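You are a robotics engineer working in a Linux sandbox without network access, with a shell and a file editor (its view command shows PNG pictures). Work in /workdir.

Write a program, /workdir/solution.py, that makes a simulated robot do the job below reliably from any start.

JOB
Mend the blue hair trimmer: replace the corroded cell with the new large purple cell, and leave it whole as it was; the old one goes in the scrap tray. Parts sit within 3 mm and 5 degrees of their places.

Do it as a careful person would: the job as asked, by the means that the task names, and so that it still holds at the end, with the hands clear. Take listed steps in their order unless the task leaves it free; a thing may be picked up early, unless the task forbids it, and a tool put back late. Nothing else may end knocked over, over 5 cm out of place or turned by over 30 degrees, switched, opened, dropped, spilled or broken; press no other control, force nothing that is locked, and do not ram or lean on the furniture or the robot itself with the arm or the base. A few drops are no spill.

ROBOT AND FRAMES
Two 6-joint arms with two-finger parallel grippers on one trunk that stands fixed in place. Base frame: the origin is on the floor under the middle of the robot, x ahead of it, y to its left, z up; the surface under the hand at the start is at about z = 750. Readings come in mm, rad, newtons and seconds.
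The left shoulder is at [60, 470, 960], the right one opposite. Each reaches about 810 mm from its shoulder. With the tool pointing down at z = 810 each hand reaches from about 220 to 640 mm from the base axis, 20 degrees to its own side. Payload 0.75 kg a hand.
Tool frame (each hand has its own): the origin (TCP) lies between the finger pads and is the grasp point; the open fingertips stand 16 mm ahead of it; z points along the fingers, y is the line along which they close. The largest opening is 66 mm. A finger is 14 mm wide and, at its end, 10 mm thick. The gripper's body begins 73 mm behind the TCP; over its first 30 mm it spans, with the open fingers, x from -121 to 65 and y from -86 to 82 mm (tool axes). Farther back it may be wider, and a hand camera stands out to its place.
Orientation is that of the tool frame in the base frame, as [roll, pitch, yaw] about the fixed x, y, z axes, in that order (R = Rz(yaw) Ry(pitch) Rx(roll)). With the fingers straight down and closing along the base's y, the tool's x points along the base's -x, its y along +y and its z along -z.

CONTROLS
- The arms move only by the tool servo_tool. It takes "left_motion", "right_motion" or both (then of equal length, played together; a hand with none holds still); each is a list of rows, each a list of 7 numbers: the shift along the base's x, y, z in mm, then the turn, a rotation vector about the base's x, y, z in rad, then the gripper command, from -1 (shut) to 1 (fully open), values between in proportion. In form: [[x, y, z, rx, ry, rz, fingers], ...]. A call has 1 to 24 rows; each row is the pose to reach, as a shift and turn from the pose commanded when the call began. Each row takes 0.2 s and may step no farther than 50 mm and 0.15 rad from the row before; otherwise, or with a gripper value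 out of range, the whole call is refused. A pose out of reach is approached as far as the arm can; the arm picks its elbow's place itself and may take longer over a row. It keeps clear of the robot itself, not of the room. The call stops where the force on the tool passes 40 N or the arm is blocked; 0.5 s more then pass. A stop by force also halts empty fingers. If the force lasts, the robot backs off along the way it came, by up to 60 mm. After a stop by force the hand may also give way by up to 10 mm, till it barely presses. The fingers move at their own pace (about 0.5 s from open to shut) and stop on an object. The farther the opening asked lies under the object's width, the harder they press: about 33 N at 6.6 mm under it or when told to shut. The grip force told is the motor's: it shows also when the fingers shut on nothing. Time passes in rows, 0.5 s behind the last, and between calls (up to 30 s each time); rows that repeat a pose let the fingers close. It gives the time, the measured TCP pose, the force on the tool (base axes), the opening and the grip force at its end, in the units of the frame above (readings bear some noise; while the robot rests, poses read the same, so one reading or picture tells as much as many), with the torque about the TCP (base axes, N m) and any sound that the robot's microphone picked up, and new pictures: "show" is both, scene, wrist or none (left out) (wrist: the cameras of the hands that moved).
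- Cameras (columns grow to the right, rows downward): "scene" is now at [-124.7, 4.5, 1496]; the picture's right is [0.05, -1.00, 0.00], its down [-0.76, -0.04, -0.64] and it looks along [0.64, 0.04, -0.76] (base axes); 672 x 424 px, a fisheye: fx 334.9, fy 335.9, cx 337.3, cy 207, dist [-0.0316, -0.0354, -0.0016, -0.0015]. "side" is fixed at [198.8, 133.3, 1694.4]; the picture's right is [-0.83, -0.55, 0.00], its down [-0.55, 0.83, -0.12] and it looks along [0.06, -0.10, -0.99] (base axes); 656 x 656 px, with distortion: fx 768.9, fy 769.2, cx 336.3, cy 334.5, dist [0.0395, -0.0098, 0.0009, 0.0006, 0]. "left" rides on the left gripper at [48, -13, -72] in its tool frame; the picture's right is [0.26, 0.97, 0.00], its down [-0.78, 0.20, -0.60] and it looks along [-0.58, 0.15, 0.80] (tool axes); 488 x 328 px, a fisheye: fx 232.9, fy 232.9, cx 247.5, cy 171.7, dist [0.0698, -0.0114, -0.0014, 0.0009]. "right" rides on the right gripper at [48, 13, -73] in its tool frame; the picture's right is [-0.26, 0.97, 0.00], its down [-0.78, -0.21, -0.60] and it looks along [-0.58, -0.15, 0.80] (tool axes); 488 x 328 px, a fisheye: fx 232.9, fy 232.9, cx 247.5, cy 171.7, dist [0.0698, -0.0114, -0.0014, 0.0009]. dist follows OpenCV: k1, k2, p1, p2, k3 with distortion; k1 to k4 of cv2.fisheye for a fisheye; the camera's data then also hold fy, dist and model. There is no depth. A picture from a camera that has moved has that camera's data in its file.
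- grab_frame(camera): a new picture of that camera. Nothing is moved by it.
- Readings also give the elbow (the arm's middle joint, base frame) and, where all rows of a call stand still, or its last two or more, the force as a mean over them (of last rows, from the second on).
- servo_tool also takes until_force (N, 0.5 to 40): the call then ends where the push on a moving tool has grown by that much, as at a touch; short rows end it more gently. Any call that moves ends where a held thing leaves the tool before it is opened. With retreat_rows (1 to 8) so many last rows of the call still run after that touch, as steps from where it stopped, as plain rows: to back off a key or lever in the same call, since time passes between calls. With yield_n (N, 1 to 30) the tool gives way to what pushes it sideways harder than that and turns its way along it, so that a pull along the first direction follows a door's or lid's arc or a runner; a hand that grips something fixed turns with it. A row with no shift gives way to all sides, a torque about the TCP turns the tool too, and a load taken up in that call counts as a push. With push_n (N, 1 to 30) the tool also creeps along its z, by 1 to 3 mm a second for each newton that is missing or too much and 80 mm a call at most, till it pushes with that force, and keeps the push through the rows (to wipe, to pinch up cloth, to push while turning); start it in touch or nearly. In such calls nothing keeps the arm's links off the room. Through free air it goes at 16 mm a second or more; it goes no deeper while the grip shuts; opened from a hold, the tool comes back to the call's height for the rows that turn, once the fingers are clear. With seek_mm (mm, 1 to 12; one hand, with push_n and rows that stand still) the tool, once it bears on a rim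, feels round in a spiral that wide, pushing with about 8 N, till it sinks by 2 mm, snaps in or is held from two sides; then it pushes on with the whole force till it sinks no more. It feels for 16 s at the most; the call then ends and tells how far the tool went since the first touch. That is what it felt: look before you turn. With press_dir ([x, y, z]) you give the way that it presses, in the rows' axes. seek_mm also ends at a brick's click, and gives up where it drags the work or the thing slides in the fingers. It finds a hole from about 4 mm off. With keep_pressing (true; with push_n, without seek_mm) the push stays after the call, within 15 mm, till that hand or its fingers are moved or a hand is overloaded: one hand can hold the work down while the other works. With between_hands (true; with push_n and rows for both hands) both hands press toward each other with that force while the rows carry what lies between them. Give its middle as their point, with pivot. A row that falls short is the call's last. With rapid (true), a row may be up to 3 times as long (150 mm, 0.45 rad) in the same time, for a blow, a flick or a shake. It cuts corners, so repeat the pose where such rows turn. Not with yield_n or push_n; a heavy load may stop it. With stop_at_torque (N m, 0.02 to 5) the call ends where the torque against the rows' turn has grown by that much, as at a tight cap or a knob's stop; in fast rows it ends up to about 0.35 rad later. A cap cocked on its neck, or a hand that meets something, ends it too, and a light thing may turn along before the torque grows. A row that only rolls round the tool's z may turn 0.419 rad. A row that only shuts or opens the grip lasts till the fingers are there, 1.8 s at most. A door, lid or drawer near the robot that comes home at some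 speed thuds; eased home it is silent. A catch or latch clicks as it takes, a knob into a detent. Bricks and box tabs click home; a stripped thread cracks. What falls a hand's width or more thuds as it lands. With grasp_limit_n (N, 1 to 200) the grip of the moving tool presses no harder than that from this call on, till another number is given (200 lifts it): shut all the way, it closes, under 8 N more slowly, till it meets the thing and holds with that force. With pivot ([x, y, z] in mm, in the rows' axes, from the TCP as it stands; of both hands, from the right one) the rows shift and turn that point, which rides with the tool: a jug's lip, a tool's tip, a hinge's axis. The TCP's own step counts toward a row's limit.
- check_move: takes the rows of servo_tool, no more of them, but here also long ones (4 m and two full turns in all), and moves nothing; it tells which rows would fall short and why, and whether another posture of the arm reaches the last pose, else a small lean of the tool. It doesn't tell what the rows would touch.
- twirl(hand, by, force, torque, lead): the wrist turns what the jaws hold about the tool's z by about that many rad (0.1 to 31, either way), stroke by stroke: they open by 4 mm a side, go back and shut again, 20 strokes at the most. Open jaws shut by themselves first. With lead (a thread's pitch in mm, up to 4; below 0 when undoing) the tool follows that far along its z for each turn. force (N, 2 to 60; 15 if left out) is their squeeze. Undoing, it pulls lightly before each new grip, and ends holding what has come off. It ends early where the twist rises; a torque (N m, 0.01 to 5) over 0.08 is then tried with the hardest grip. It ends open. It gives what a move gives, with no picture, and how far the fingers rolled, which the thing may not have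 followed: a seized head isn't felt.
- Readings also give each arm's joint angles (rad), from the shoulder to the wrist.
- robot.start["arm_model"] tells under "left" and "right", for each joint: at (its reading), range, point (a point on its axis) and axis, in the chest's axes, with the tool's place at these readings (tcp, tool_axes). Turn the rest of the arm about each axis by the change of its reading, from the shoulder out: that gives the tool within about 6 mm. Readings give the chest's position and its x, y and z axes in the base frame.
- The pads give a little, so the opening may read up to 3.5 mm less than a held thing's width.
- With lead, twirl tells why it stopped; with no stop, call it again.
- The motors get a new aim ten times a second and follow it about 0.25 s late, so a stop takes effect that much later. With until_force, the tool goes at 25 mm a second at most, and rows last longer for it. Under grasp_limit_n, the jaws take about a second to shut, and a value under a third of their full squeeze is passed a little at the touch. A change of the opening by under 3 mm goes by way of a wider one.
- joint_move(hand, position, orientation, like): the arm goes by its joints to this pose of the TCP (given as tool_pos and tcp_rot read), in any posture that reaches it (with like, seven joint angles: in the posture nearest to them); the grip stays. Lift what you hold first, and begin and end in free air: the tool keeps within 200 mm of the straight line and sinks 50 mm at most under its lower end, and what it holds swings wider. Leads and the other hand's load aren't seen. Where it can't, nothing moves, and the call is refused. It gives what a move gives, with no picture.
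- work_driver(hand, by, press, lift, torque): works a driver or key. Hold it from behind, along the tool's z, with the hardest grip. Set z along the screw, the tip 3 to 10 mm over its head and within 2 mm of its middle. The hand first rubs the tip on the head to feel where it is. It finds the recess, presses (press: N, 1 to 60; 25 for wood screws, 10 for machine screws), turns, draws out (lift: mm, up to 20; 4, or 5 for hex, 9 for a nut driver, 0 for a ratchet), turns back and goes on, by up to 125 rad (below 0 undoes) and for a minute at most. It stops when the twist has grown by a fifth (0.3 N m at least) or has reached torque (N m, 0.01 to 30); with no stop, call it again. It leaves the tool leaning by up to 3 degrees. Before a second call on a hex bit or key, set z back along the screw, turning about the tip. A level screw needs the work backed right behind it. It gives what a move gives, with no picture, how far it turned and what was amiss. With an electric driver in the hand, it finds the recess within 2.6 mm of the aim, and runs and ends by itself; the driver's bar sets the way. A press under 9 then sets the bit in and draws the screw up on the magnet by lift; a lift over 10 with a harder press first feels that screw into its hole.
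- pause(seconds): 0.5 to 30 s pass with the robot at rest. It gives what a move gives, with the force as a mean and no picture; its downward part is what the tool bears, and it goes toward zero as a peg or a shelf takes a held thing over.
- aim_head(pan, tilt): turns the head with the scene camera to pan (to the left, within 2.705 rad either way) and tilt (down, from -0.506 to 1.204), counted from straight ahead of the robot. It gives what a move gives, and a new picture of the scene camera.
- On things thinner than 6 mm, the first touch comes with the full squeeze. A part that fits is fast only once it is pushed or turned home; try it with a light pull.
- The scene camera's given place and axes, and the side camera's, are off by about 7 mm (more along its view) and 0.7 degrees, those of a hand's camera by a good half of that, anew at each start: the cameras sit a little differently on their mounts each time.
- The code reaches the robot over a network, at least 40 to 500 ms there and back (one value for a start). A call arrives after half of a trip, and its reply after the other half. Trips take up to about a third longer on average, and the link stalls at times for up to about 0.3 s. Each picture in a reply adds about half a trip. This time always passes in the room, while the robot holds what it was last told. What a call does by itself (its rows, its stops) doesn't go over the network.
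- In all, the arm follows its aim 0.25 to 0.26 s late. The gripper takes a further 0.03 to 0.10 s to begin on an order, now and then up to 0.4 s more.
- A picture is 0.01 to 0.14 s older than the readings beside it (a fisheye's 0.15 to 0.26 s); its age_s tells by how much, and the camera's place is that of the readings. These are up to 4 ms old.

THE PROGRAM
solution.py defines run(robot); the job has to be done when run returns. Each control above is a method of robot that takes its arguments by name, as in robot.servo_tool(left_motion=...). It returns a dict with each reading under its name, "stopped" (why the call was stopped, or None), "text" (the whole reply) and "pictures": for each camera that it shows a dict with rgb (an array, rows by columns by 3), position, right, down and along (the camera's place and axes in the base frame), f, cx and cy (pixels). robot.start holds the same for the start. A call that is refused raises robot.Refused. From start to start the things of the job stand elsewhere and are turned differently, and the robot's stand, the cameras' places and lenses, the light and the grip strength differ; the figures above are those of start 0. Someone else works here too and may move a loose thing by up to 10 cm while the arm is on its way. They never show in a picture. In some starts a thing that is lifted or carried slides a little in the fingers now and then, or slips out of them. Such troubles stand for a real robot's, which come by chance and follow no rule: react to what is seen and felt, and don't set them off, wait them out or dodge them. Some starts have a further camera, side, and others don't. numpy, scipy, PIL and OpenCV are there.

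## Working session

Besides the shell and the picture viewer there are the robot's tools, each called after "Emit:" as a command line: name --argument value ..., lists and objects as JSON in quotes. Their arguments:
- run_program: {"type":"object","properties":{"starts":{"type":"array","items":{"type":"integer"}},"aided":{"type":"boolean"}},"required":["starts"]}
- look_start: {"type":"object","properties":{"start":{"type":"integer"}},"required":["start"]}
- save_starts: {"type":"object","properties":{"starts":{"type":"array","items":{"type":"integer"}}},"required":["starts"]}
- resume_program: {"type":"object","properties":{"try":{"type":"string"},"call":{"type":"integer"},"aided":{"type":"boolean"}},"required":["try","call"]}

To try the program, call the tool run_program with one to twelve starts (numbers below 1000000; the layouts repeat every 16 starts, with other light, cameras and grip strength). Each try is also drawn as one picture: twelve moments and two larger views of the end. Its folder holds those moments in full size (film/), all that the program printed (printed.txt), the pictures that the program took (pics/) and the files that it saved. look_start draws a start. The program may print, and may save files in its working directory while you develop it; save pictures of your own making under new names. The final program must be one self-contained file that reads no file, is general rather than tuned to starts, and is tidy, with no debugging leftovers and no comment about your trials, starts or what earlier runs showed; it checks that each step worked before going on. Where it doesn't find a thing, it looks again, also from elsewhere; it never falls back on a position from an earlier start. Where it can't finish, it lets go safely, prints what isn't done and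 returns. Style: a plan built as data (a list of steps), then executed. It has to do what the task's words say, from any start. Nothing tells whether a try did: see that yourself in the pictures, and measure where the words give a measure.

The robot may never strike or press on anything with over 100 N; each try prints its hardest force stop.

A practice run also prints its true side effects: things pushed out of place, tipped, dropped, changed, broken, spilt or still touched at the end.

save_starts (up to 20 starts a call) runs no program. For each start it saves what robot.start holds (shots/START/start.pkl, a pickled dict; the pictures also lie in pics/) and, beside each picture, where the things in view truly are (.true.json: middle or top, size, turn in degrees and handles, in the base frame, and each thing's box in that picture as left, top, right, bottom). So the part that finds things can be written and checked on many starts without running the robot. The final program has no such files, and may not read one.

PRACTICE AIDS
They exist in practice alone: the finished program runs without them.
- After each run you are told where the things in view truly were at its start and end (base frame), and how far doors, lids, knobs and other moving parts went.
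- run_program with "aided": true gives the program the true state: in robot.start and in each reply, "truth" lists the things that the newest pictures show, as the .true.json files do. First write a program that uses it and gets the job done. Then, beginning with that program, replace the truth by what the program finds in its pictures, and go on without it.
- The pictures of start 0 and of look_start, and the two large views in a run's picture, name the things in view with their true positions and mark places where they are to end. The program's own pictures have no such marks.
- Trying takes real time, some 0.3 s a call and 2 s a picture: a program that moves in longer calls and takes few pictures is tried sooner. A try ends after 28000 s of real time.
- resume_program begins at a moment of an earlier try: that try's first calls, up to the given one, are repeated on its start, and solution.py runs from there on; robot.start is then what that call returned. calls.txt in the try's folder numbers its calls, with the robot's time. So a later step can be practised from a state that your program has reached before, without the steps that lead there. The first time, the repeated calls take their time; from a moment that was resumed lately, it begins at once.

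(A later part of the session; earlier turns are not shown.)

```bash
cd /workdir && cat src/h_hand.py
```

```text
# ---------------------------------------------------------------- hands

HOVER = 80.0
CARRY_HEIGHT = 45.0
EMPTY_WIDTH = 10.0


# frame: the tool's pose in the thing's frame; opening: before closing; width: as read when holding;
# cost: how much less it is liked; roll: by how much the thing has to roll into the closing fingers;
# route: tool poses, in the frame of the thing's goal, that turn it over on the way there.
class Grasp(namedtuple("Grasp", "frame opening width cost roll route", defaults=(0.0, 0.0, ()))):
    @property
    def aim(self):
        """The tool's pose in the thing's frame before the fingers close."""
        return turned(self.frame, (self.roll, 0, 0), transform(self.frame, FINGERTIPS - (0, 0, 4)))


class Hand(Arm):
    """An arm with its camera and with what it holds."""

    def __init__(self, rig, side):
        super().__init__(rig, side)
        self.given_mount = inverse(self.read_pose) @ View(rig.reply["pictures"][side]).pose
        self.mount, self.mount_samples = self.given_mount, []
        self.load = self.grasp = self.held = None
        outward = 1 if side == "left" else -1
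        self.rest = tool_pose((270, 400 * outward, 960), -0.4 * outward)
        self.parked = False

    def send(self, commands):
        self.parked = False
        super().send(commands)
        if self.load and self.width < EMPTY_WIDTH:
            raise Failure(f"the {self.load.name} has slipped out of the fingers")

    def look(self, at_load=False):
        """A picture from the hand, with the camera's corrected pose and with what is in the way masked."""
        view = self.rig.picture(self.side)
        if self.width > 60 and len(self.mount_samples) < 7:
            self.measure_mount(view)
        view.pose = self.pose @ self.mount
        for hand in self.rig.hands:
            if apart(self.pose, hand.pose)[0] < 200:
                for finger in finger_solids(hand.width):
                    view.hide(finger, hand.pose)
        if self.load and not at_load:
            view.hide(Solid(self.load.shape.hull), self.pose @ self.held)
        return view

    def measure_mount(self, view):
        """Where the camera really sits, from where it sees the fingertips."""
        result = best_fit(view, finger_edges(self.width), inverse(self.given_mount),
                          (4, 4, 4, 0.003, 0.003, 0.003), lattice((12, 9, 12), (1.5, 1.5, 1.5)))
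        if result.share > 0.7:
            self.mount_samples.append(difference(self.given_mount, inverse(result.seen)))
            self.mount = moved(self.given_mount, np.median(self.mount_samples, axis=0))

    def match(self, view, thing, frame):
        """Fit a thing's shape to a picture near a pose."""
        tilt = self.rig.belief.tilt_doubt(self) + 0.015 + 0.1 * thing.askew
        roll = 0.001 if thing.shape.round else tilt
        shifts = lattice((20, 20, 18 if thing.askew else 6), (2, 2, 6))
        result = best_fit(view, thing.shape.edges, inverse(view.pose) @ frame, (20, 20, 8, roll, tilt, 0.1),
                          shifts, np.radians([-7, -3.5, 0, 3.5, 7]))
        return result._replace(share=0.0) if other_cell(view, thing.shape, result.seen) else result

    def find(self, thing, view=None):
        """Look for a thing where it was, then all over the picture. Finding it also corrects the readings."""
        view = view or self.look()
        self.rig.belief.drift(self)
        best = self.match(view, thing, thing.pose)
        if best.share < 0.8 and (thing.shape.round or not thing.askew):
            for both in sightings(view, thing.shape, 2):
                for frame in both:
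                    result = self.match(view, thing, frame)
                    best = result if result.share > best.share + 0.05 else best
        self.rig.note(self, view, thing, best)
        if best.share < 0.6:
            return False
        found = view.pose @ best.seen
        distance, turn = apart(thing.pose, found)
        if distance > 30 or turn > 0.25:
            thing.put(found)
        thing.lost = False
        self.rig.belief.update(self, thing, found, best.information)
        return True

    def study(self, thing):
        """Work out from three sides how the cover or the closed trimmer has fallen."""
        start, views = self.pose, [self.look()]
        for angle in (0.45, -0.45):
            path = self.level_path(self.pose, turned(start, thing.pose[:3, 0] * angle, thing.pose[:3, 3]))
            if path:
                self.follow(path)
                views.append(self.look())
        thing.put(fallen_pose(views, thing.shape, thing.pose))
        return self.find(thing, views[-1])

    def track(self, thing, tolerance, sure=True):
        """See that a thing still lies within so many mm of where it was taken to be."""
        before = thing.pose
        if not self.find(thing) and sure:
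            thing.lost = True
            raise Failure(f"the {thing.name} isn't where it was")
        distance, turn = apart(before, thing.pose)
        if distance > tolerance or turn > 0.35:
            raise Failure(f"the {thing.name} lies elsewhere")

    def check_load(self):
        """Measure how the held thing sits in the fingers; False if that can't be made out."""
        view = self.look(at_load=True)
        roll = 0.001 if self.load.shape.round else 0.03
        result = best_fit(view, self.load.shape.edges, inverse(self.mount) @ self.held,
                          (10, 2, 6, roll, 0.15, 0.03), lattice((14, 2, 8), (2, 2, 2)))
        self.rig.note(self, view, self.load, result)
        if result.share >= 0.5:
            self.held = self.mount @ result.seen
        return result.share >= 0.5

    def confirm_load(self):
        if not self.check_load():
            raise Failure(f"the {self.load.name} doesn't sit in the fingers as it should")

    def hover(self, target):
        """Go, open, from anywhere to a pose over the bench."""
        self.rise()
        self.grip(FULL_OPENING)
        self.swing(target)

    def rise(self):
        """Get clear of the things on the bench: up, then back along the fingers."""
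        lacking = BENCH_Z + 52 - self.pose[2, 3]
        if lacking > 3:
            self.line(drawn_up(self.pose, lacking), step=8)
        lacking = BENCH_Z + 90 - self.pose[2, 3]
        if lacking > 10 and self.margin(backed(self.pose, lacking + 10)) > 0:
            self.line(backed(self.pose, lacking + 10))

    def park(self):
        if not self.parked:
            if self.pose[2, 3] < BENCH_Z + 140:
                self.hover(self.rest)
            self.jump(self.rest)
            self.parked = True

    def approach(self, thing, frame, opening):
        """Bring the tool to a pose in a thing's frame, looking at the thing all the way down."""
        self.hover(backed(thing.pose @ frame, HOVER))
        self.track(thing, 35)
        self.grip(opening)
        self.line(drawn_up(thing.pose @ frame, 30))
        self.track(thing, 15)
        self.line(drawn_up(thing.pose @ frame, 24))
        self.settle(drawn_up(thing.pose @ frame, 22))
        self.line(thing.pose @ frame, step=6)

    def take(self, thing, grasp):
        """Close the fingers on a thing."""
        try:
            self.approach(thing, grasp.aim, grasp.opening)
            self.track(thing, 8, sure=False)
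            self.settle(thing.pose @ grasp.aim)
            self.rig.tell(self, "at grasp", thing.pose @ grasp.aim)
            if (self.pose - thing.pose @ grasp.aim)[2, 3] > 3 + 3 * thing.askew:
                raise Hindered(f"the fingers don't get round the {thing.name}")
        except Hindered:
            self.rig.snags.append(thing.pose @ grasp.aim)
            raise
        self.grip(0)
        self.rig.tell(self, "gripped", thing.pose @ grasp.aim)
        if abs(self.width - grasp.width) > 2.5:
            thing.lost = True
            raise Failure(f"the fingers didn't close on the {thing.name}")
        thing.put(thing.pose, 4)

    def adopt(self, thing, grasp):
        """From now on a thing goes with the fingers."""
        self.load, self.grasp, self.held, thing.pose = thing, grasp, inverse(grasp.frame), None

    def pick_up(self, thing, grasp):
        self.take(thing, grasp)
        self.adopt(thing, grasp)
        self.line(raised(self.pose, CARRY_HEIGHT), step=10)
        self.check_load()

    def carry(self, place):
        """Take the held thing to a pose, keeping it level."""
        path = self.level_path(self.pose, place @ inverse(self.held))
        if path is None:
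            raise Failure(f"the {self.load.name} can't be carried there")
        self.follow(path)

    def sight(self, target, places):
        """Carry the held thing to places in the frame of another thing, and see from there where that lies."""
        for _ in range(3):
            before, seen = target.pose, False
            for place in places:
                if self.margin(target.pose @ place @ inverse(self.held)) > 0.01:
                    self.carry(target.pose @ place)
                    seen |= self.find(target)
                if apart(before, target.pose)[0] > 30:
                    break
            else:
                if seen:
                    return
                break
        target.lost = True
        raise Failure(f"the {target.name} isn't where it was")

    def lower(self, place, heights, give):
        """Let the held thing down by steps until it falls behind by so many mm; gives its height over a pose."""
        target = place @ inverse(self.held)
        for height in heights:
            self.line(raised(target, height), step=8)
            self.rig.tell(self, f"lower {height}", target)
            if self.pose[2, 3] - target[2, 3] - height > give:
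                break
        return self.pose[2, 3] - target[2, 3]

    def push_home(self, most_force):
        """Press down harder and harder, until a step past the snap or up to so many newtons."""
        for _ in range(most_force // 4):
            snapped = self.rig.snapped
            self.press(4)
            self.rig.tell(self, "press", self.pose)
            if snapped:
                break

    def let_go(self, clearance=12.0):
        """Stop pressing, open by so many mm, and rise."""
        self.load = None
        self.relax()
        self.grip(min(max(self.opening, self.width + clearance), FULL_OPENING))
        self.rise()

    def put_down(self, goal):
        """Bring the held thing to a pose and leave it there."""
        try:
            (self.turn_over if self.grasp.route else self.set_down)(goal)
        except Hindered:
            self.rig.taken.append(goal[:2, 3])
            raise

    def set_down(self, goal, askew=False):
        """Let the held thing down until it rests, let go, and see it lie there."""
        thing = self.load
        self.carry(raised(goal, CARRY_HEIGHT))
        measured = self.check_load()
        heights = (14, 7, 3, -1, -5, -9, -13)
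        if self.lower(goal, heights if measured else (35, 28, 21) + heights, 3) > 11 and measured:
            self.line(raised(goal @ inverse(self.held), CARRY_HEIGHT))
            raise Hindered(f"something is in the way of the {thing.name}")
        thing.lost, thing.askew = not measured, askew or not measured
        thing.put(goal, 5)
        self.let_go()
        if measured:
            self.track(thing, 50)

    def turn_over(self, goal):
        """Lead the held cover along the route that lays it the right way up."""
        cover, tools = self.load, [goal @ tool for tool in self.grasp.route]
        self.carry(tools[0] @ self.held)
        self.follow(tools[1:])
        self.rig.tell(self, "turned over", tools[-1])
        cover.shape, cover.askew, cover.lost = COVER, True, True
        cover.put(goal)
        self.let_go()

    def shove(self, thing, touch, way, force):
        """Move the shut fingertips a level way from a pose at a thing, pressing down with so many newtons."""
        self.approach(thing, touch, 0)
        self.settle(thing.pose @ touch)
        thing.lost = True
        self.press(force)
        self.send([shifted(self.command, way * share) for share in np.linspace(0, 1, int(norm(way) / 4) + 2)])
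        self.rig.tell(self, "dragged", shifted(thing.pose @ touch, way))
        self.let_go()
        thing.put(shifted(thing.pose, way))


class Rig:
    """The robot, its latest readings, and what it has heard and felt.

    snapped: whether a part has snapped in; taken: places where something was in the way of a held thing;
    snags: tool poses that a hand didn't get to.
    """

    def __init__(self, robot):
        self.robot = robot
        self.reply = robot.start
        self.snapped = False
        self.taken, self.snags = [], []
        self.belief = Belief()
        self.hands = [Hand(self, "left"), Hand(self, "right")]

    def call(self, name, **arguments):
        self.reply = self.listen(getattr(self.robot, name)(**arguments))
        return self.reply

    def picture(self, camera):
        return View(self.listen(self.robot.grab_frame(camera=camera))["pictures"][camera])

    def listen(self, reply):
        self.snapped |= "snap" in str(reply.get("heard"))
        return reply

    def note(self, *details):
        pass

    def tell(self, *details):
        pass
```

```bash
cd /workdir && cat src/i_plan.py src/e_top.py
```

```text
# ---------------------------------------------------------------- choosing hands, grasps and places

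# The left hand holds the trimmer down while the right one pulls.
NOSE_HOLD = Grasp(tool_pose((-78, 0, 22), math.pi, 0.5), FULL_OPENING, 41.5)
COVER_PULL = Grasp(tool_pose((-14, 0, 32.5), 0, 0.5), FULL_OPENING, 45)
SIDE_HOLD = Grasp(tool_pose((-22, 0, 18.5), math.pi, 0.58), FULL_OPENING, 45)
CELL_PULL = Grasp(fingertips_at((43, 0, 7), 0, 0.25), 19, 16.4)

LEANS = [(heading, lean, 4 * abs(lean - 0.25)) for heading in (0, math.pi) for lean in (0, 0.25, 0.45)]
ROLLS = (0, -0.2, 0.2)


def grasps_across(places, z, best):
    """Grasps across the width of the cover or the trimmer, at places along it."""
    return [Grasp(fingertips_at((x, 0, z), heading, lean), opening, 2 * BODY_HALF_WIDTH(x),
                  cost + abs(x - best) / 15 + 15 * abs(roll) + (FULL_OPENING - opening) / 5, roll)
            for x in places for heading, lean, cost in LEANS for roll in ROLLS for opening in (FULL_OPENING, 55)]


def overturning_grasp(end, lean):
    """A grasp near one end of a cover that lies on its back.

    The hand swings it on past hanging straight down, leans its far end on the bench, and lowers it about that
    end, so that it turns between the fingers.
    """
    x, foot = (68, (-59, 0, RIM_Z)) if end > 0 else (-42, (92, 0, RIM_Z))
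    frame, axis = fingertips_at((x, 0, 16), 0 if end > 0 else math.pi, lean), np.array([0, -end, 0])

    def tool(pitch, slip, height):
        cover = turned(UPTURN, axis * pitch, foot)
        return raised(turned(cover @ frame, axis * slip, transform(cover, (x, 0, 21.5))), height)

    route = [tool(1.15, slip, 30) for slip in np.linspace(math.pi - 1.15, 0, 21)]
    route += [tool(1.15, 0, height) for height in (20, 10, 0)]
    route += [tool(pitch, np.interp(pitch, (0, 0.8, 1.15), (2.2, 0.35, 0)), np.interp(pitch, (0, 0.8), (4, -8)))
              for pitch in np.linspace(1.15, 0, 25)]
    return Grasp(frame, FULL_OPENING, 2 * BODY_HALF_WIDTH(x), route=route)


TRIMMER_GRASPS = grasps_across((-20, 5, 30), 4.5, 5)
COVER_GRASPS = grasps_across((-44, -12, 12, 36, 66), 16, 12)
OVERTURNING_GRASPS = [overturning_grasp(end, lean) for end in (1, -1) for lean in (0.4, 0.55)]
# Fingers that lean toward the plus end grip farther from it, to clear the ribs of the cell's cradle.
CELL_GRASPS = [Grasp(fingertips_at((-8 + 13 * lean * bool(heading), 0, -4), heading, lean), opening, 16.4,
                     cost + 15 * abs(roll) + (32 - opening) / 3, roll)
               for roll in ROLLS for heading, lean, cost in LEANS for opening in (32, 25)]

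# How a part goes into the trimmer. seat: its pose there; fitted, bare: the trimmer's shape with and without it;
# hold, hold_force: how the trimmer is held down while the part is pulled off by the grasp pull; grasps: for
# picking it up loose; lookout: where to hold it to see past it; clearance: how far the fingers can open at
# the seat; press_points: where the fingertips may press it home, clear of the switch.
Fitting = namedtuple("Fitting", "seat fitted bare hold hold_force pull grasps lookout clearance press_points")
COVER_FITTING = Fitting(pose(), CLOSED, LOADED, NOSE_HOLD, 8, COVER_PULL, COVER_GRASPS, (0, 50, 32), 12,
                        [(30, 0, 27), (-28, 0, 27), (65, 0, 27)])
CELL_FITTING = Fitting(CELL_SEAT, LOADED, EMPTY, SIDE_HOLD, 15, CELL_PULL, CELL_GRASPS, (0, 26, 26), 2.2,
                       [(52, 0, 22), (38, 0, 22), (66, 0, 22)])
PUSH_FORCE = 12
DRAG_FORCE = 9
GRIPPER_BODY = [(-118, 0, -80), (62, 0, -73), (0, 86, -73), (0, -86, -73), (50, 0, -170)]

Transfer = namedtuple("Transfer", "cost hand grasp goal")


def strain(hand, tool, least_margin=0.03):
    """The cost of working at a tool pose close to the arm's limits."""
    margin = hand.margin(tool) if transform(tool, GRIPPER_BODY)[:, 2].min() > BENCH_Z + 10 else -1
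    if margin > least_margin:
        margin = min(margin, hand.margin(raised(tool, CARRY_HEIGHT)), hand.margin(backed(tool, HOVER)))
    return (max(0.25 - margin, 0) / 0.08) ** 2 if margin > least_margin else math.inf


def finger_ends(tool, opening):
    return transform(tool, [(3, side * (opening / 2 + 6), 16) for side in (1, -1)])


def blocks(tool, opening, room):
    """How much speaks against a tool pose: a finger on another thing of the job, and each snag near it."""
    ends, changes = finger_ends(tool, opening), [difference(tool, snag) for snag in room.snags]
    return (int(((at_points(room.clear, ends) < 7) & (ends[:, 2] < BENCH_Z + 14)).any())
            + sum(norm(change[:3]) < (35 if norm(change[3:]) < 0.15 else 10) for change in changes))


def overhang(tool, room):
    """The cost of having the gripper's body low over anything but free bench."""
    body = transform(tool, GRIPPER_BODY)
    lowness = np.clip((BENCH_Z + 85 - body[:, 2]) / 50, 0, 1)
    return lowness @ np.square(np.clip(16 - at_points(room.free, body), 0, 45) / 15)


def crowding(tool, opening, room):
    """The cost of having the fingers or the gripper's body close to the bench or to other things."""
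    ends = finger_ends(tool, opening)
    heights = ends[:, 2] - BENCH_Z
    lacking = np.clip(16 - at_points(room.free, ends), 0, 30) * (heights < 22)
    sunk = np.maximum(5 * abs(tool[2, 1]) - heights, 0)
    return (np.square(lacking / 8).sum() + np.square(sunk).sum() + overhang(tool, room)
            + 30 * blocks(tool, opening, room))


def cheapest_transfer(starts, goals, room, extra=lambda goal: 0.0):
    """The cheapest way to take a thing from one of (cost, hand, grasp, tool pose) to one of (cost, pose).

    `extra` is a further cost of a goal that takes longer to work out.
    """
    best = Transfer(math.inf, None, None, None)
    starts = sorted(starts, key=lambda start: start[0])
    for goal_cost, goal in sorted(goals, key=lambda goal: goal[0]):
        if goal_cost + starts[0][0] >= best.cost:
            break
        goal_cost += extra(goal)
        for start_cost, hand, grasp, tool in starts:
            if goal_cost + start_cost >= best.cost:
                break
            cost = goal_cost + start_cost
            arrival, *working = grasp.route[::6] or [raised(grasp.frame, CARRY_HEIGHT), grasp.frame]
            for frame in working:
                if cost < best.cost:
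                    cost += strain(hand, goal @ frame) / len(working) + overhang(goal @ frame, room)
            if cost < best.cost and hand.level_path(raised(tool, CARRY_HEIGHT), goal @ arrival):
                best = Transfer(cost, hand, grasp, goal)
    return best


def ways_to_take(hands, frame, grasps, room):
    """(cost, hand, grasp, tool pose) for a thing that lies at a pose."""
    for grasp in grasps:
        tool = frame @ grasp.aim
        for hand in hands:
            yield grasp.cost + strain(hand, tool) + crowding(tool, grasp.opening, room), hand, grasp, tool


def way_held(hand):
    """The like for what a hand holds already."""
    return [(0.0, hand, hand.grasp._replace(frame=inverse(hand.held)), raised(hand.pose, -CARRY_HEIGHT))]


# ---------------------------------------------------------------- searching the bench from above

MAP_STEP = 2.5
MAP_CORNER = np.array([170.0, -650.0])
MAP_POINTS = MAP_CORNER + MAP_STEP * np.moveaxis(np.mgrid[:220, :520], 0, -1)


def top_view(view, z):
    """Log colours of the level plane at a height, on the map's grid, and where the picture shows it."""
    pixels = view.project(transform(inverse(view.pose), np.dstack([MAP_POINTS, np.full(MAP_POINTS.shape[:2], z)])))
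    return np.log(view.sample(view.rgb, pixels) + 8), view.sample(np.float32(view.hidden == 0), pixels) > 0.99


def likeness(colour, logs, shown):
    """How much (0 to 1) each point of a top view has the named colour."""
    red, blue = logs[..., 0] - logs[..., 1], logs[..., 2] - logs[..., 1]
    magenta = np.clip(np.minimum(red, blue) / 0.2, 0, 1)
    bluish = np.clip((blue - red + 0.2) / 0.3, 0, 1)
    measures = {
        "blue": lambda: (blue - red) / 0.3 - magenta,
        "grey": lambda: np.maximum((blue - red + 0.22) / 0.18, magenta),
        "purple": lambda: magenta * bluish,
        "pink": lambda: magenta * (1.2 - bluish),
        "red": lambda: np.minimum((red - 0.45) / 0.25, (blue + 0.7 * red) / 0.2 - 0.5) - magenta,
        "white": lambda: (logs.min(2) - cv2.blur(logs.min(2), (15, 15))) / 0.3,
    }
    return np.float32(np.clip(measures[colour](), 0, 1) * shown)


def other_cell(view, shape, seen):
    """Whether what fits a cell's shape is the other cell: the two differ only in colour."""
    if not shape.round:
        return False
    pixels = view.project(transform(seen, lattice((20, 4, 0), (4, 4, 1)) + (9, 0, 0)))
    return np.median(likeness(shape.colour, np.log(view.sample(view.rgb, pixels[None]) + 8), True)) < 0.5


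def covered(points, first, last, half_width):
    """Which points, given in a thing's frame, lie on a rectangle along its x."""
    return (points[..., 0] >= first) & (points[..., 0] <= last) & (np.abs(points[..., 1]) <= half_width)


def sightings(view, shape, count=3):
    """Where a picture shows a shape's colours, the likeliest first: pairs of poses, one for each way round."""
    colour, first, last, half_width, height = shape.body
    logs, shown = top_view(view, shape.rest_z + height)
    body, half_length = likeness(colour, logs, shown), (last - first) / 2
    size = int(math.hypot(half_length + 15, half_width + 15) / MAP_STEP)
    offsets = MAP_STEP * np.moveaxis(np.mgrid[-size:size + 1, -size:size + 1], 0, -1)
    best, yaws = np.zeros_like(body), np.zeros_like(body)
    for yaw in np.radians(range(0, 180, 5)):
        points = offsets @ rotation(UP * yaw)[:2, :2]
        inner = covered(points, -half_length, half_length, half_width)
        around = (covered(points, -half_length - 14, half_length + 14, half_width + 14)
                  & ~covered(points, -half_length - 4, half_length + 4, half_width + 4))
        kernel = np.float32(inner / inner.sum() - 1.5 * around / around.sum())
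        score = cv2.filter2D(body, -1, kernel, borderType=cv2.BORDER_REPLICATE)
        yaws[score > best] = yaw
        best = np.maximum(best, score)

    def marked(frame):
        local = (MAP_POINTS - frame[:2, 3]) @ frame[:2, :2]
        return likeness(shape.mark[0], logs, shown)[covered(local, *shape.mark[1:])].sum() if shape.mark else 0

    found = []
    while len(found) < count and best.max() > 0.2:
        index = np.unravel_index(best.argmax(), best.shape)
        both = [flat_pose(*MAP_POINTS[index], yaws[index] + turn, shape.rest_z) @ pose((-(first + last) / 2, 0, 0))
                for turn in (0, math.pi)]
        found.append(sorted(both, key=marked, reverse=True))
        best[np.linalg.norm(MAP_POINTS - MAP_POINTS[index], axis=2) < half_length + 20] = 0
    return found


def fallen_pose(views, shape, guess):
    """The pose of the cover or the closed trimmer, whichever way up it lies, from several pictures of a hand.

    From starts all the way round, the cover's outline is moved onto the blue; the edges choose among the results.
    """
    hull, blues = COVER.hull[::2] - COVER.middle, []
    for view in views:
        ratio = np.log((view.rgb[..., 2] + 8) / (view.rgb[..., 0] + 8))
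        blue = np.clip((ratio - np.median(ratio[view.hidden > 0]) - 0.3) / 0.15, -1, 1)
        blues.append(cv2.morphologyEx(cv2.medianBlur(blue, 3), cv2.MORPH_CLOSE, np.ones((13, 13))) * (view.hidden == 0))
    scale = np.array([1, 1, 1, 0.01, 0.01, 0.01])

    def mismatch(change, start):
        total = 0.0
        for view, blue in zip(views, blues):
            pixels = view.project(transform(inverse(view.pose) @ moved(start, change * scale), hull))
            mask = cv2.fillConvexPoly(np.zeros_like(view.hidden), cv2.convexHull(np.int32(pixels + 0.5)), 1)
            total -= cv2.mean(blue, mask)[0] * cv2.countNonZero(mask)
        return total

    results = []
    for yaw, roll in itertools.product((0, math.pi), np.radians(range(0, 360, 45))):
        start = raised(guess, 10) @ pose(COVER.middle, rotation(UP * yaw) @ rotation((roll, 0, 0)))
        change = optimize.minimize(mismatch, np.zeros(6), (start,), "Nelder-Mead", options=dict(
            initial_simplex=12 * np.eye(7, 6), xatol=0.5, fatol=20, maxfev=400)).x
        frame = moved(start, change * scale) @ pose(-COVER.middle)
        fits = [best_fit(view, shape.edges, inverse(view.pose) @ frame, (5, 5, 5, 0.15, 0.06, 0.05),
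                         lattice((4, 4, 4), (2, 2, 2))) for view in views]
        results.append((sum(each.count * each.share for each in fits), views[-1].pose @ fits[-1].seen))
    return max(results, key=lambda result: result[0])[1]


def bare_bench(view):
    """The map's points that show bare bench: large, bright, even areas and the joints between them."""
    logs, shown = top_view(view, BENCH_Z + 4)
    logs = cv2.GaussianBlur(logs, (0, 0), 0.8)
    slope = np.hypot(*np.gradient(logs, axis=(0, 1))).max(2)
    warm = logs[..., 2] - logs[..., 0] < 0.05
    even = shown & warm & (slope < 0.035) & (logs[..., 1] > np.percentile(logs[shown, 1], 80) - 0.8)
    labels, _ = ndimage.label(ndimage.binary_opening(even, iterations=2))
    largest = np.argsort(-np.bincount(labels.ravel(), minlength=3)[1:])[:2] + 1
    gaps = [ndimage.distance_transform_edt(labels != label) if (labels == label).sum() > 2500
            else np.full(labels.shape, 99.0) for label in largest]
    bare = (np.minimum(*gaps) <= 2) | (gaps[0] + gaps[1] <= 11)
    specks, _ = ndimage.label(~bare)
    return bare | (np.bincount(specks.ravel())[specks] < 40)


def at_points(grid, points):
    """A map's values at points."""
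    index = np.clip(np.round((points[..., :2] - MAP_CORNER) / MAP_STEP).astype(int), 0, np.array(grid.shape) - 1)
    return grid[index[..., 0], index[..., 1]]


def footprint(thing, border=0.0):
    """The map's points that a thing stands over, or that lie within so many mm of it."""
    corners = (transform(thing.pose, thing.shape.hull)[:, :2] - MAP_CORNER) / MAP_STEP
    mask = np.zeros(MAP_POINTS.shape[:2], np.uint8)
    cv2.fillConvexPoly(mask, cv2.convexHull(np.int32(np.round(corners[:, ::-1]))), 1)
    return ndimage.distance_transform_edt(mask == 0) * MAP_STEP <= border


class Room:
    """How much free bench there is round each point: what is bare, less the given things and taken places."""

    def __init__(self, bare, things, taken, snags):
        self.snags = snags
        for point in taken:
            bare = bare & (np.linalg.norm(MAP_POINTS - point, axis=2) > 60)
        clear = np.ones_like(bare)
        for thing in things:
            clear &= ~footprint(thing)
        self.free, self.clear = (MAP_STEP * (ndimage.distance_transform_edt(mask) - ndimage.distance_transform_edt(~mask))
                                 for mask in (bare & clear, clear))

    def spots(self, shape, near, shunned=None):
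        """(cost, pose) of the free places for a shape that leave room to work on the thing `shunned`.

        Cheap ones are roomy, like the pose `near`, toward the middle of the bench, and reached over free bench.
        """
        low, high = shape.hull.min(0), shape.hull.max(0)
        free = np.where(footprint(shunned, high[1] + 33), 0, self.free) if shunned else self.free
        spine = np.linspace(low[0] + high[1], high[0] - high[1], 7)
        ways = lattice((400, 600, 0), (20, 20, 1))[:, :2]
        places, lengths = near[:2, 3] + ways, np.linalg.norm(ways, axis=1)
        passed = transform(near, np.outer(spine, (1, 0, 0)))[:, :2] + np.linspace(0, ways, 12)[:, :, None]
        costs = (lengths * (1 / 120 + (at_points(self.free, passed).min(2) < high[1]).mean(0) / 90)
                 + (np.maximum(np.abs(places[:, 1]) - 180, 0) / 60) ** 2)
        for turn in np.radians(range(-180, 180, 10)):
            axes = rotation(UP * (yaw_of(near) + turn))
            gaps = at_points(free, places[:, None] + spine[:, None] * axes[:2, 0]).min(1) - high[1]
            totals = costs + abs(turn) + (np.maximum(45 - gaps, 0) / 12) ** 2
            for place, cost in zip(places[gaps > 8], totals[gaps > 8]):
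                yield cost, pose((*place, shape.rest_z), axes)
```

```bash
cd /workdir && cat src/g_arm.py src/f_belief.py src/e_shapes.py
```

```text
# ---------------------------------------------------------------- arms

# Joint friction and sag: how far the command leads a joint (rad) when it moves one way or the other.
LEAD_RISING = np.array([0.001, -0.005, 0.001, 0.005, 0.002, 0.001])
LEAD_FALLING = np.array([-0.001, -0.035, -0.014, -0.003, -0.005, -0.001])
JOINT_STIFFNESS = np.array([34.0, 205.0, 175.0, 8.0, 29.0, 8.0])
FULL_OPENING = 66.0
MAX_ROWS = 24
BEARING_FORCE = 14.0  # an upward force beyond what the joints' friction shows


class Arm:
    """One arm. Poses are true ones: the readings, corrected by what its camera has seen."""

    def __init__(self, rig, side):
        self.rig, self.side = rig, side
        self.kinematics = Kinematics(rig.reply, side)
        self.command = self.read_pose
        self.opening = FULL_OPENING
        self.offset, self.turn = np.zeros(3), np.eye(3)
        self.states = rig.belief.extend(self, [5] * 3 + [0.04] * 3)
        self.last_look = self.read_pose

    def reading(self, name):
        return self.rig.reply[f"{self.side}_{name}"]

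    @property
    def read_pose(self):
        return pose(self.reading("tool_pos"), Rotation.from_euler("xyz", self.reading("tcp_rot")).as_matrix())

    @property
    def pose(self):
        read = self.read_pose
        return pose(read[:3, 3] + self.offset, self.turn @ read[:3, :3])

    @property
    def width(self):
        return self.reading("width")

    def correct(self, change):
        self.offset, self.turn = self.offset + change[:3], rotation(change[3:]) @ self.turn

    def as_read(self, frame):
        return pose(frame[:3, 3] - self.offset, self.turn.T @ frame[:3, :3])

    def margin(self, frame):
        return self.kinematics.margin(self.as_read(frame))

    def send(self, commands):
        """Play commanded poses."""
        fingers = float(np.clip(2 * self.opening / FULL_OPENING - 1, -1, 1))
        for first in range(0, len(commands), MAX_ROWS):
            part = commands[first:first + MAX_ROWS]
            rows = [[*map(float, difference(self.command, frame)), fingers] for frame in part]
            reply = self.rig.call("servo_tool", **{self.side + "_motion": rows})
            self.command = part[-1]
            if reply["stopped"] or "out of reach" in reply["text"]:
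                for arm in self.rig.hands if reply["stopped"] else [self]:
                    arm.command = arm.read_pose
                reason = reply["stopped"] or f"the {self.side} arm fell short"
                raise (Failure if "held thing" in reason else Hindered)(reason)

    def lead(self):
        """How far the command is ahead of each joint now."""
        return self.kinematics.joints(self.command) - self.kinematics.joints(self.read_pose)

    def follow(self, path):
        """Pass through poses, commanding each joint ahead by what its friction takes."""
        before, lead = self.kinematics.joints(self.read_pose), self.lead()
        commands = [self.command]
        for frame in path:
            q = self.kinematics.joints(self.as_read(frame))
            rising, falling = q - before > 0.002, q - before < -0.002
            lead = np.where(rising, LEAD_RISING, np.where(falling, LEAD_FALLING, lead))
            before = np.where(rising | falling, q, before)
            change = difference(commands[-1], self.kinematics.forward(q + lead))
            count = math.ceil(max(norm(change[:3]) / 45, norm(change[3:]) / 0.14, 1))
            commands += [moved(commands[-1], change * (i + 1) / count) for i in range(count)]
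        self.send(commands[1:] + commands[-1:])

    def line(self, target, step=20.0):
        start = self.pose
        change = difference(start, target)
        count = math.ceil(max(norm(change[:3]) / step, norm(change[3:]) / 0.07, 1))
        self.follow([moved(start, change * (i + 1) / count) for i in range(count)])

    def swing(self, target):
        """Long move by the joints, in an arch over the straight line."""
        start = self.pose
        first, last = (self.kinematics.joints(self.as_read(frame)) for frame in (start, target))
        arch = min(0.3 * norm(target[:3, 3] - start[:3, 3]), 50)
        path = [start]
        for share in np.linspace(0, 1, 201):
            read = self.kinematics.forward(first + (last - first) * share)
            frame = pose(read[:3, 3] + self.offset, self.turn @ read[:3, :3])
            height = start[2, 3] + (target[2, 3] - start[2, 3]) * share + 4 * arch * share * (1 - share)
            lifted = raised(frame, max(height - frame[2, 3], 0))
            frame = lifted if self.margin(lifted) > 0 else frame
            change = difference(path[-1], frame)
            if norm(change[:3]) > 24 or norm(change[3:]) > 0.1 or share == 1:
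                path.append(frame)
        self.follow(path[1:])

    def level_path(self, start, end):
        """A path that keeps a held thing level, or None if the arm can't follow any."""
        return next((path for path in level_paths(start, end) if min(map(self.margin, path)) > 0), None)

    def settle(self, target):
        """Creep onto a pose that is already near: a joint that has stuck short is led a little more."""
        for tolerance in (0.7, 0.8, 1.0, 1.3, 1.6, 2.0, 2.4):
            miss = difference(self.pose, target)
            if norm(miss[:3]) < tolerance and norm(miss[3:]) < 0.012 * tolerance:
                return
            if miss[2] < -1 and self.reading("force")[2] > BEARING_FORCE:
                return self.relax()
            q, lead = self.kinematics.joints(self.as_read(target)), self.lead()
            way = q - self.kinematics.joints(self.read_pose)
            lead = np.where(way > 0.001, np.maximum(lead, LEAD_RISING - 0.002),
                            np.where(way < -0.001, np.minimum(lead, LEAD_FALLING + 0.002), lead))
            self.send([self.kinematics.forward(q + lead)] * 2)

    def wind_to(self, q):
        start = self.kinematics.joints(self.command)
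        self.send([self.kinematics.forward(start + (q - start) * share) for share in (0.33, 0.67, 1, 1)])

    def press(self, force):
        """Press down harder by so many newtons, by winding up each joint by its share."""
        torques = self.kinematics.torques(self.kinematics.joints(self.read_pose), -UP * force)
        self.wind_to(self.kinematics.joints(self.command) + torques / JOINT_STIFFNESS)

    def relax(self):
        """Stay in place and stop pressing."""
        self.wind_to(self.kinematics.joints(self.read_pose) + (LEAD_RISING + LEAD_FALLING) / 2)

    def grip(self, opening):
        if opening != self.opening:
            self.opening = opening
            self.send([self.command] * 3)

    def jump(self, target):
        """Move by joint_move, which also makes the commanded pose known."""
        read = self.as_read(target)
        self.rig.call("joint_move", hand=self.side, position=read[:3, 3].tolist(),
                      orientation=Rotation.from_matrix(read[:3, :3]).as_euler("xyz").tolist())
        self.command = read


# ---------------------------------------------------------------- where things are

class Thing:
    """A thing of the job. Its pose is None while it is held or sits in the trimmer."""

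    def __init__(self, belief, name, shape):
        self.belief, self.name, self.shape = belief, name, shape
        self.states = belief.extend(self, [1] * 6)
        self.pose = None
        self.askew = self.lost = False

    def correct(self, change):
        if self.pose is not None:
            self.pose = moved(self.pose, change)

    def put(self, frame, doubt=15.0):
        """Take the thing to lie at a pose, give or take so many mm; flat on the bench unless it is askew."""
        self.pose = frame if self.askew else flat_pose(*frame[:2, 3], yaw_of(frame), self.shape.rest_z)
        loose = float(self.askew)
        self.belief.forget(self.states, (doubt, doubt, 10 * loose, 0.1 * loose, 0.1 * loose, doubt * 0.005))


class Belief:
    """Kalman filter over the errors of the arms' readings and the poses of the things."""

    def __init__(self):
        self.covariance = np.zeros((0, 0))
        self.owners = []

    def extend(self, owner, spread):
        self.owners.append(owner)
        first = len(self.covariance)
        self.covariance = linalg.block_diag(self.covariance, np.diag(np.square(spread)))
        return np.arange(first, first + len(spread))

    def forget(self, states, spread):
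        self.covariance[states, :] = self.covariance[:, states] = 0
        self.loosen(states, spread)

    def loosen(self, states, spread):
        self.covariance[states, states] += np.square(spread)

    def tilt_doubt(self, owner):
        return math.sqrt(self.covariance[owner.states[3:5], owner.states[3:5]].max())

    def drift(self, arm):
        """The errors change with the arm's posture."""
        change = difference(arm.last_look, arm.read_pose)
        way, angle = norm(change[:3]), min(norm(change[3:]), 1.5)
        self.loosen(arm.states, [0.6 + 0.008 * way + 5 * angle] * 3 + [0.002 + 4e-5 * way + 0.025 * angle] * 3)
        arm.last_look = arm.read_pose

    def update(self, arm, thing, found, information):
        """Take in a pose at which an arm's camera has found a thing."""
        axes = linalg.block_diag(found[:3, :3], found[:3, :3])
        noise = np.linalg.inv(information / 2 + np.diag([1e-4] * 3 + [1.0] * 3))
        noise += np.diag(np.square(thing.shape.doubt))
        noise = axes @ noise @ axes.T
        slopes = np.zeros((6, len(self.covariance)))
        slopes[:, arm.states] = -np.eye(6)
        slopes[:3, arm.states[3:]] = np.cross(np.eye(3), found[:3, 3] - arm.pose[:3, 3])
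        slopes[:, thing.states] = np.eye(6)
        miss = difference(thing.pose, found)
        for states, spread in ((thing.states, (10, 10, 0, 0, 0, 0.1)), (arm.states, [5] * 3 + [0.03] * 3),
                               (None, None)):
            weight = np.linalg.inv(slopes @ self.covariance @ slopes.T + noise)
            if states is None or miss @ weight @ miss < 14:
                break
            self.loosen(states, spread)
        gain = self.covariance @ slopes.T @ weight
        self.covariance -= gain @ slopes @ self.covariance
        self.covariance = (self.covariance + self.covariance.T) / 2
        change = gain @ miss
        for owner in self.owners:
            owner.correct(change[owner.states])


# ---------------------------------------------------------------- shapes (mm)
# The trimmer's frame lies on the bench under its middle, x toward the tail; the cover shares it.
# A cell's frame is at its middle, with the white plus end toward -x.

DARKER = (-0.33, -0.33, -0.33)
BRIGHTER = (0.33, 0.33, 0.33)
LESS_RED = (-0.7, -0.3, 0.0)
MORE_RED = (0.7, 0.3, 0.0)
BLUER = (-0.9, 0.0, 0.55)
BODY_HALF_WIDTH = CubicSpline((-59.5, -30, 0, 30, 60, 90), (21.2, 22.57, 22.36, 22.25, 21.1, 19.2))
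RIM_Z = 11.5
CELL_SEAT = pose((52.3, 0, 13))


# edges: what is fitted to a picture; hull: points round the thing; rest_z: its frame's height on the
# bench; body: (colour, from x, to x, half width, height) of the patch that it is sought by; mark: the
# like of a patch that tells its ends apart; doubt: how well a fit can tell its three shifts and three turns.
class Shape(namedtuple("Shape", "edges hull rest_z body mark doubt")):
    @property
    def colour(self):
        return self.body[0]

    @property
    def round(self):
        return self.colour in ("pink", "purple")

    @property
    def middle(self):
        return (self.hull.min(0) + self.hull.max(0)) / 2


def body_outline(inset):
    corner, radius = np.linspace(math.pi / 2, 0, 7), 8 - inset
    x = np.r_[np.linspace(-59.5, 83.5, 14), 85.5 + radius * np.cos(corner)]
    return np.c_[x, BODY_HALF_WIDTH(x) - 8 + radius * np.r_[np.ones(14), np.sin(corner)]]


def nose_outline(inset):
    corner, radius = np.linspace(0, math.pi / 2, 7), 8.2 - inset
    x = np.r_[-82.3 - radius * np.cos(corner), -59.5]
    return np.c_[x, np.interp(x, (-88, -59.5), (19.3, 21.7)) - 8.2 + radius * np.r_[np.sin(corner), 1]]


def rounded(side_z, face_z):
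    """(height, inset) pairs of a rounded edge between a side and the top or bottom face."""
    return [(side_z + (face_z - side_z) * math.sin(angle), abs(face_z - side_z) * (1 - math.cos(angle)))
            for angle in np.linspace(0, math.pi / 2, 6)]


def housing(outline, levels):
    half = np.array([(x, y, z) for z, inset in levels for x, y in outline(inset)])
    return np.vstack([half, half * (1, -1, 1)])


def patch(first, last, half_width, z, radius=0.5):
    """A closed clockwise line round a level rectangle with rounded corners."""
    angles = np.linspace(0, math.pi / 2, 6)
    x, y = (last - first) / 2 - radius * (1 - np.sin(angles)), half_width - radius * (1 - np.cos(angles))
    x, y = np.r_[x, x[::-1], -x, -x[::-1], x[0]], np.r_[y, -y[::-1], -y, y[::-1], y[0]]
    return np.c_[x + (first + last) / 2, y, np.full(len(x), z)]


def cylinder(first, last, radius, z=0.0, flat=0.0):
    angles = np.linspace(0, 2 * math.pi, 33)
    y = radius * np.cos(angles) + flat * np.sign(np.cos(angles))
    return np.vstack([np.c_[np.full(33, x), y, z + radius * np.sin(angles)] for x in (first, last)])


def ring(x, radius, z, tint):
    points = cylinder(x, x, radius, z)[:33][::-1]
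    return Seam(points, points - (x, 0, z), tint)


NOSE = housing(nose_outline, rounded(5, 0) + rounded(22.3, 26))
BUTTON = Seam(patch(-7.6, 12.8, 6.6, 29.2, 6.3), UP, MORE_RED)


def closed_trimmer():
    body = housing(body_outline, rounded(5, 0) + rounded(23, 27))
    edges = [Solid(body, LESS_RED, [Solid(NOSE + (1.5, 0, 0))]),
             Solid(NOSE, None, [Solid(body - (1.5, 0, 0))]),
             Seam([(-59.5, -17.5, 27), (-59.5, 17.5, 27)], UP, LESS_RED), BUTTON]
    x = np.linspace(-58, 84, 15)
    for side in (1, -1):
        line = np.c_[x, side * BODY_HALF_WIDTH(x), np.full(15, RIM_Z)]
        edges.append(Seam(line[::side], (0, side, 0), (-0.3, 0, 1.0)))
    return Shape(edges, np.vstack([body, NOSE]), BENCH_Z,
                 ("blue", -59, 93, 20, 23), ("grey", -88, -63, 17), (0.3, 0.3, 0.5, 0.02, 0.008, 0.005))


def loose_cover():
    body = housing(body_outline, [(RIM_Z, 0)] + rounded(23, 27))
    return Shape([Solid(body, BLUER), BUTTON], body, BENCH_Z - 9.7,
                 ("blue", -59, 93, 20, 23), ("white", -6, 11, 5), (0.3, 0.3, 0.6, 0.03, 0.008, 0.005))


def open_trimmer(loaded):
    body = housing(body_outline, rounded(5, 0) + [(RIM_Z, -0.2)])
    nose = Solid(NOSE, None, [Solid(body - (1.5, 0, 0))])
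    motor = Solid(cylinder(-47.5, -10.9, 10.6, 11.5, 3.8), BRIGHTER, [nose])
    cell = [Solid(cylinder(19.8, 84.7, 9.5, 13), (0.6, 0, 0.3))] if loaded else []
    contact = Solid(np.vstack([patch(14.6, 18.1, 7.1, z) for z in (8, 17.3)]), (1.0, -0.5, -0.5), [motor] + cell)
    side = np.c_[body_outline(1.8), np.full(21, RIM_Z)]
    edges = [nose, motor, contact,
             Solid(body, DARKER, [Solid(NOSE + (1.5, 0, 0)), motor] + cell),
             Seam(np.vstack([side, side[::-1] * (1, -1, 1)]), UP, DARKER, [motor, nose] + cell),
             Seam(patch(-7.9, 12.5, 14.3, 7.7), UP, (-0.5, 0, 1.0), [motor, contact] + cell),
             Seam(patch(-2.7, 7.3, 5, 15.2), UP, (0.6, 0.3, 0), [motor, contact])]
    if loaded:
        edges += cell + [ring(34.1, 9.5, 13, (0.5, -1.5, 0.5))]
    else:
        edges += [Seam(patch(33.4, 44.1, 5.8, 1.5), UP, BRIGHTER, [motor, contact]),
                  Seam(patch(44.1, 71.5, 4.5, 1.5), UP, DARKER, [motor, contact])]
    return Shape(edges, np.vstack([body, NOSE]), BENCH_Z,
                 ("grey", -88, 92, 20, 12), ("blue", -8, 12, 13), (0.3, 0.3, 0.6, 0.04, 0.01, 0.005))


def loose_cell(colour):
    sleeve = Solid(cylinder(-17.4, 32.5, 8.9), (0.7, -1.5, 0.8), [Solid(cylinder(-31.6, -16.4, 8.9))])
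    cap = Solid(cylinder(-31.6, -17.4, 8.9), None, [Solid(cylinder(-18.4, 32.5, 8.9))])
    return Shape([sleeve, cap, ring(-17.4, 8.9, 0, (0, -1, 0))], cylinder(-32.5, 32.5, 9), BENCH_Z + 9,
                 (colour, -17, 32, 7.5, 2), ("white", -31, -19, 7), (0.3, 0.3, 0.8, 3.0, 0.03, 0.008))


def scrap_tray():
    walls = np.vstack([patch(-58, 58, 46, z, 8) for z in (0, 24)])
    return Shape([Solid(walls, (0.7, -1.0, -0.2))], walls, BENCH_Z,
                 ("red", -56, 56, 44, 15), None, (2, 2, 15, 0.1, 0.1, 0.03))


CLOSED, LOADED, EMPTY, COVER = closed_trimmer(), open_trimmer(True), open_trimmer(False), loose_cover()
# A cover on its back has a shape of its own, whose frame is turned over so that its z points up again.
UPTURN = turned(pose(), (math.pi, 0, 0), COVER.middle)
UPTURNED = COVER._replace(edges=[Solid(transform(UPTURN, COVER.hull), BLUER)], mark=None)


def tilt_of(shape, frame):
    """How far a shape at a pose is from lying level; a cell's roll doesn't count."""
    return math.asin(abs(frame[2, 0])) if shape.round else math.acos(min(frame[2, 2], 1))


def finger_edges(width):
    """The fingertips' outline as the hand's camera sees it, in the tool frame."""
    edges = []
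    for side in (1, -1):
        line = np.array([(14.8, 16.3, -15), (8.9, 0.5, 17), (-1.5, 0.5, 15.8), (-19.9, 5.6, -35)])
        line = ((line + (0, width / 2, 0)) * (1, side, 1))[::-side]
        for start, end in zip(line, line[1:]):
            trim = 1.2 * unit(end - start)
            edges.append(Seam([start + trim, end - trim], (0.5, 0, -0.85), DARKER))
    return edges


def finger_solids(width):
    tip = np.array([(14.8, 16.3, -15), (8.9, 0.5, 17), (-1.5, 0.5, 15.8), (-19.9, 5.6, -35),
                    (-30, 8, -62), (20, 6, -35), (24, 40, -45), (20, 40, -70)])
    return [Solid((tip + (0, width / 2, 0)) * (1, side, 1)) for side in (1, -1)]
```

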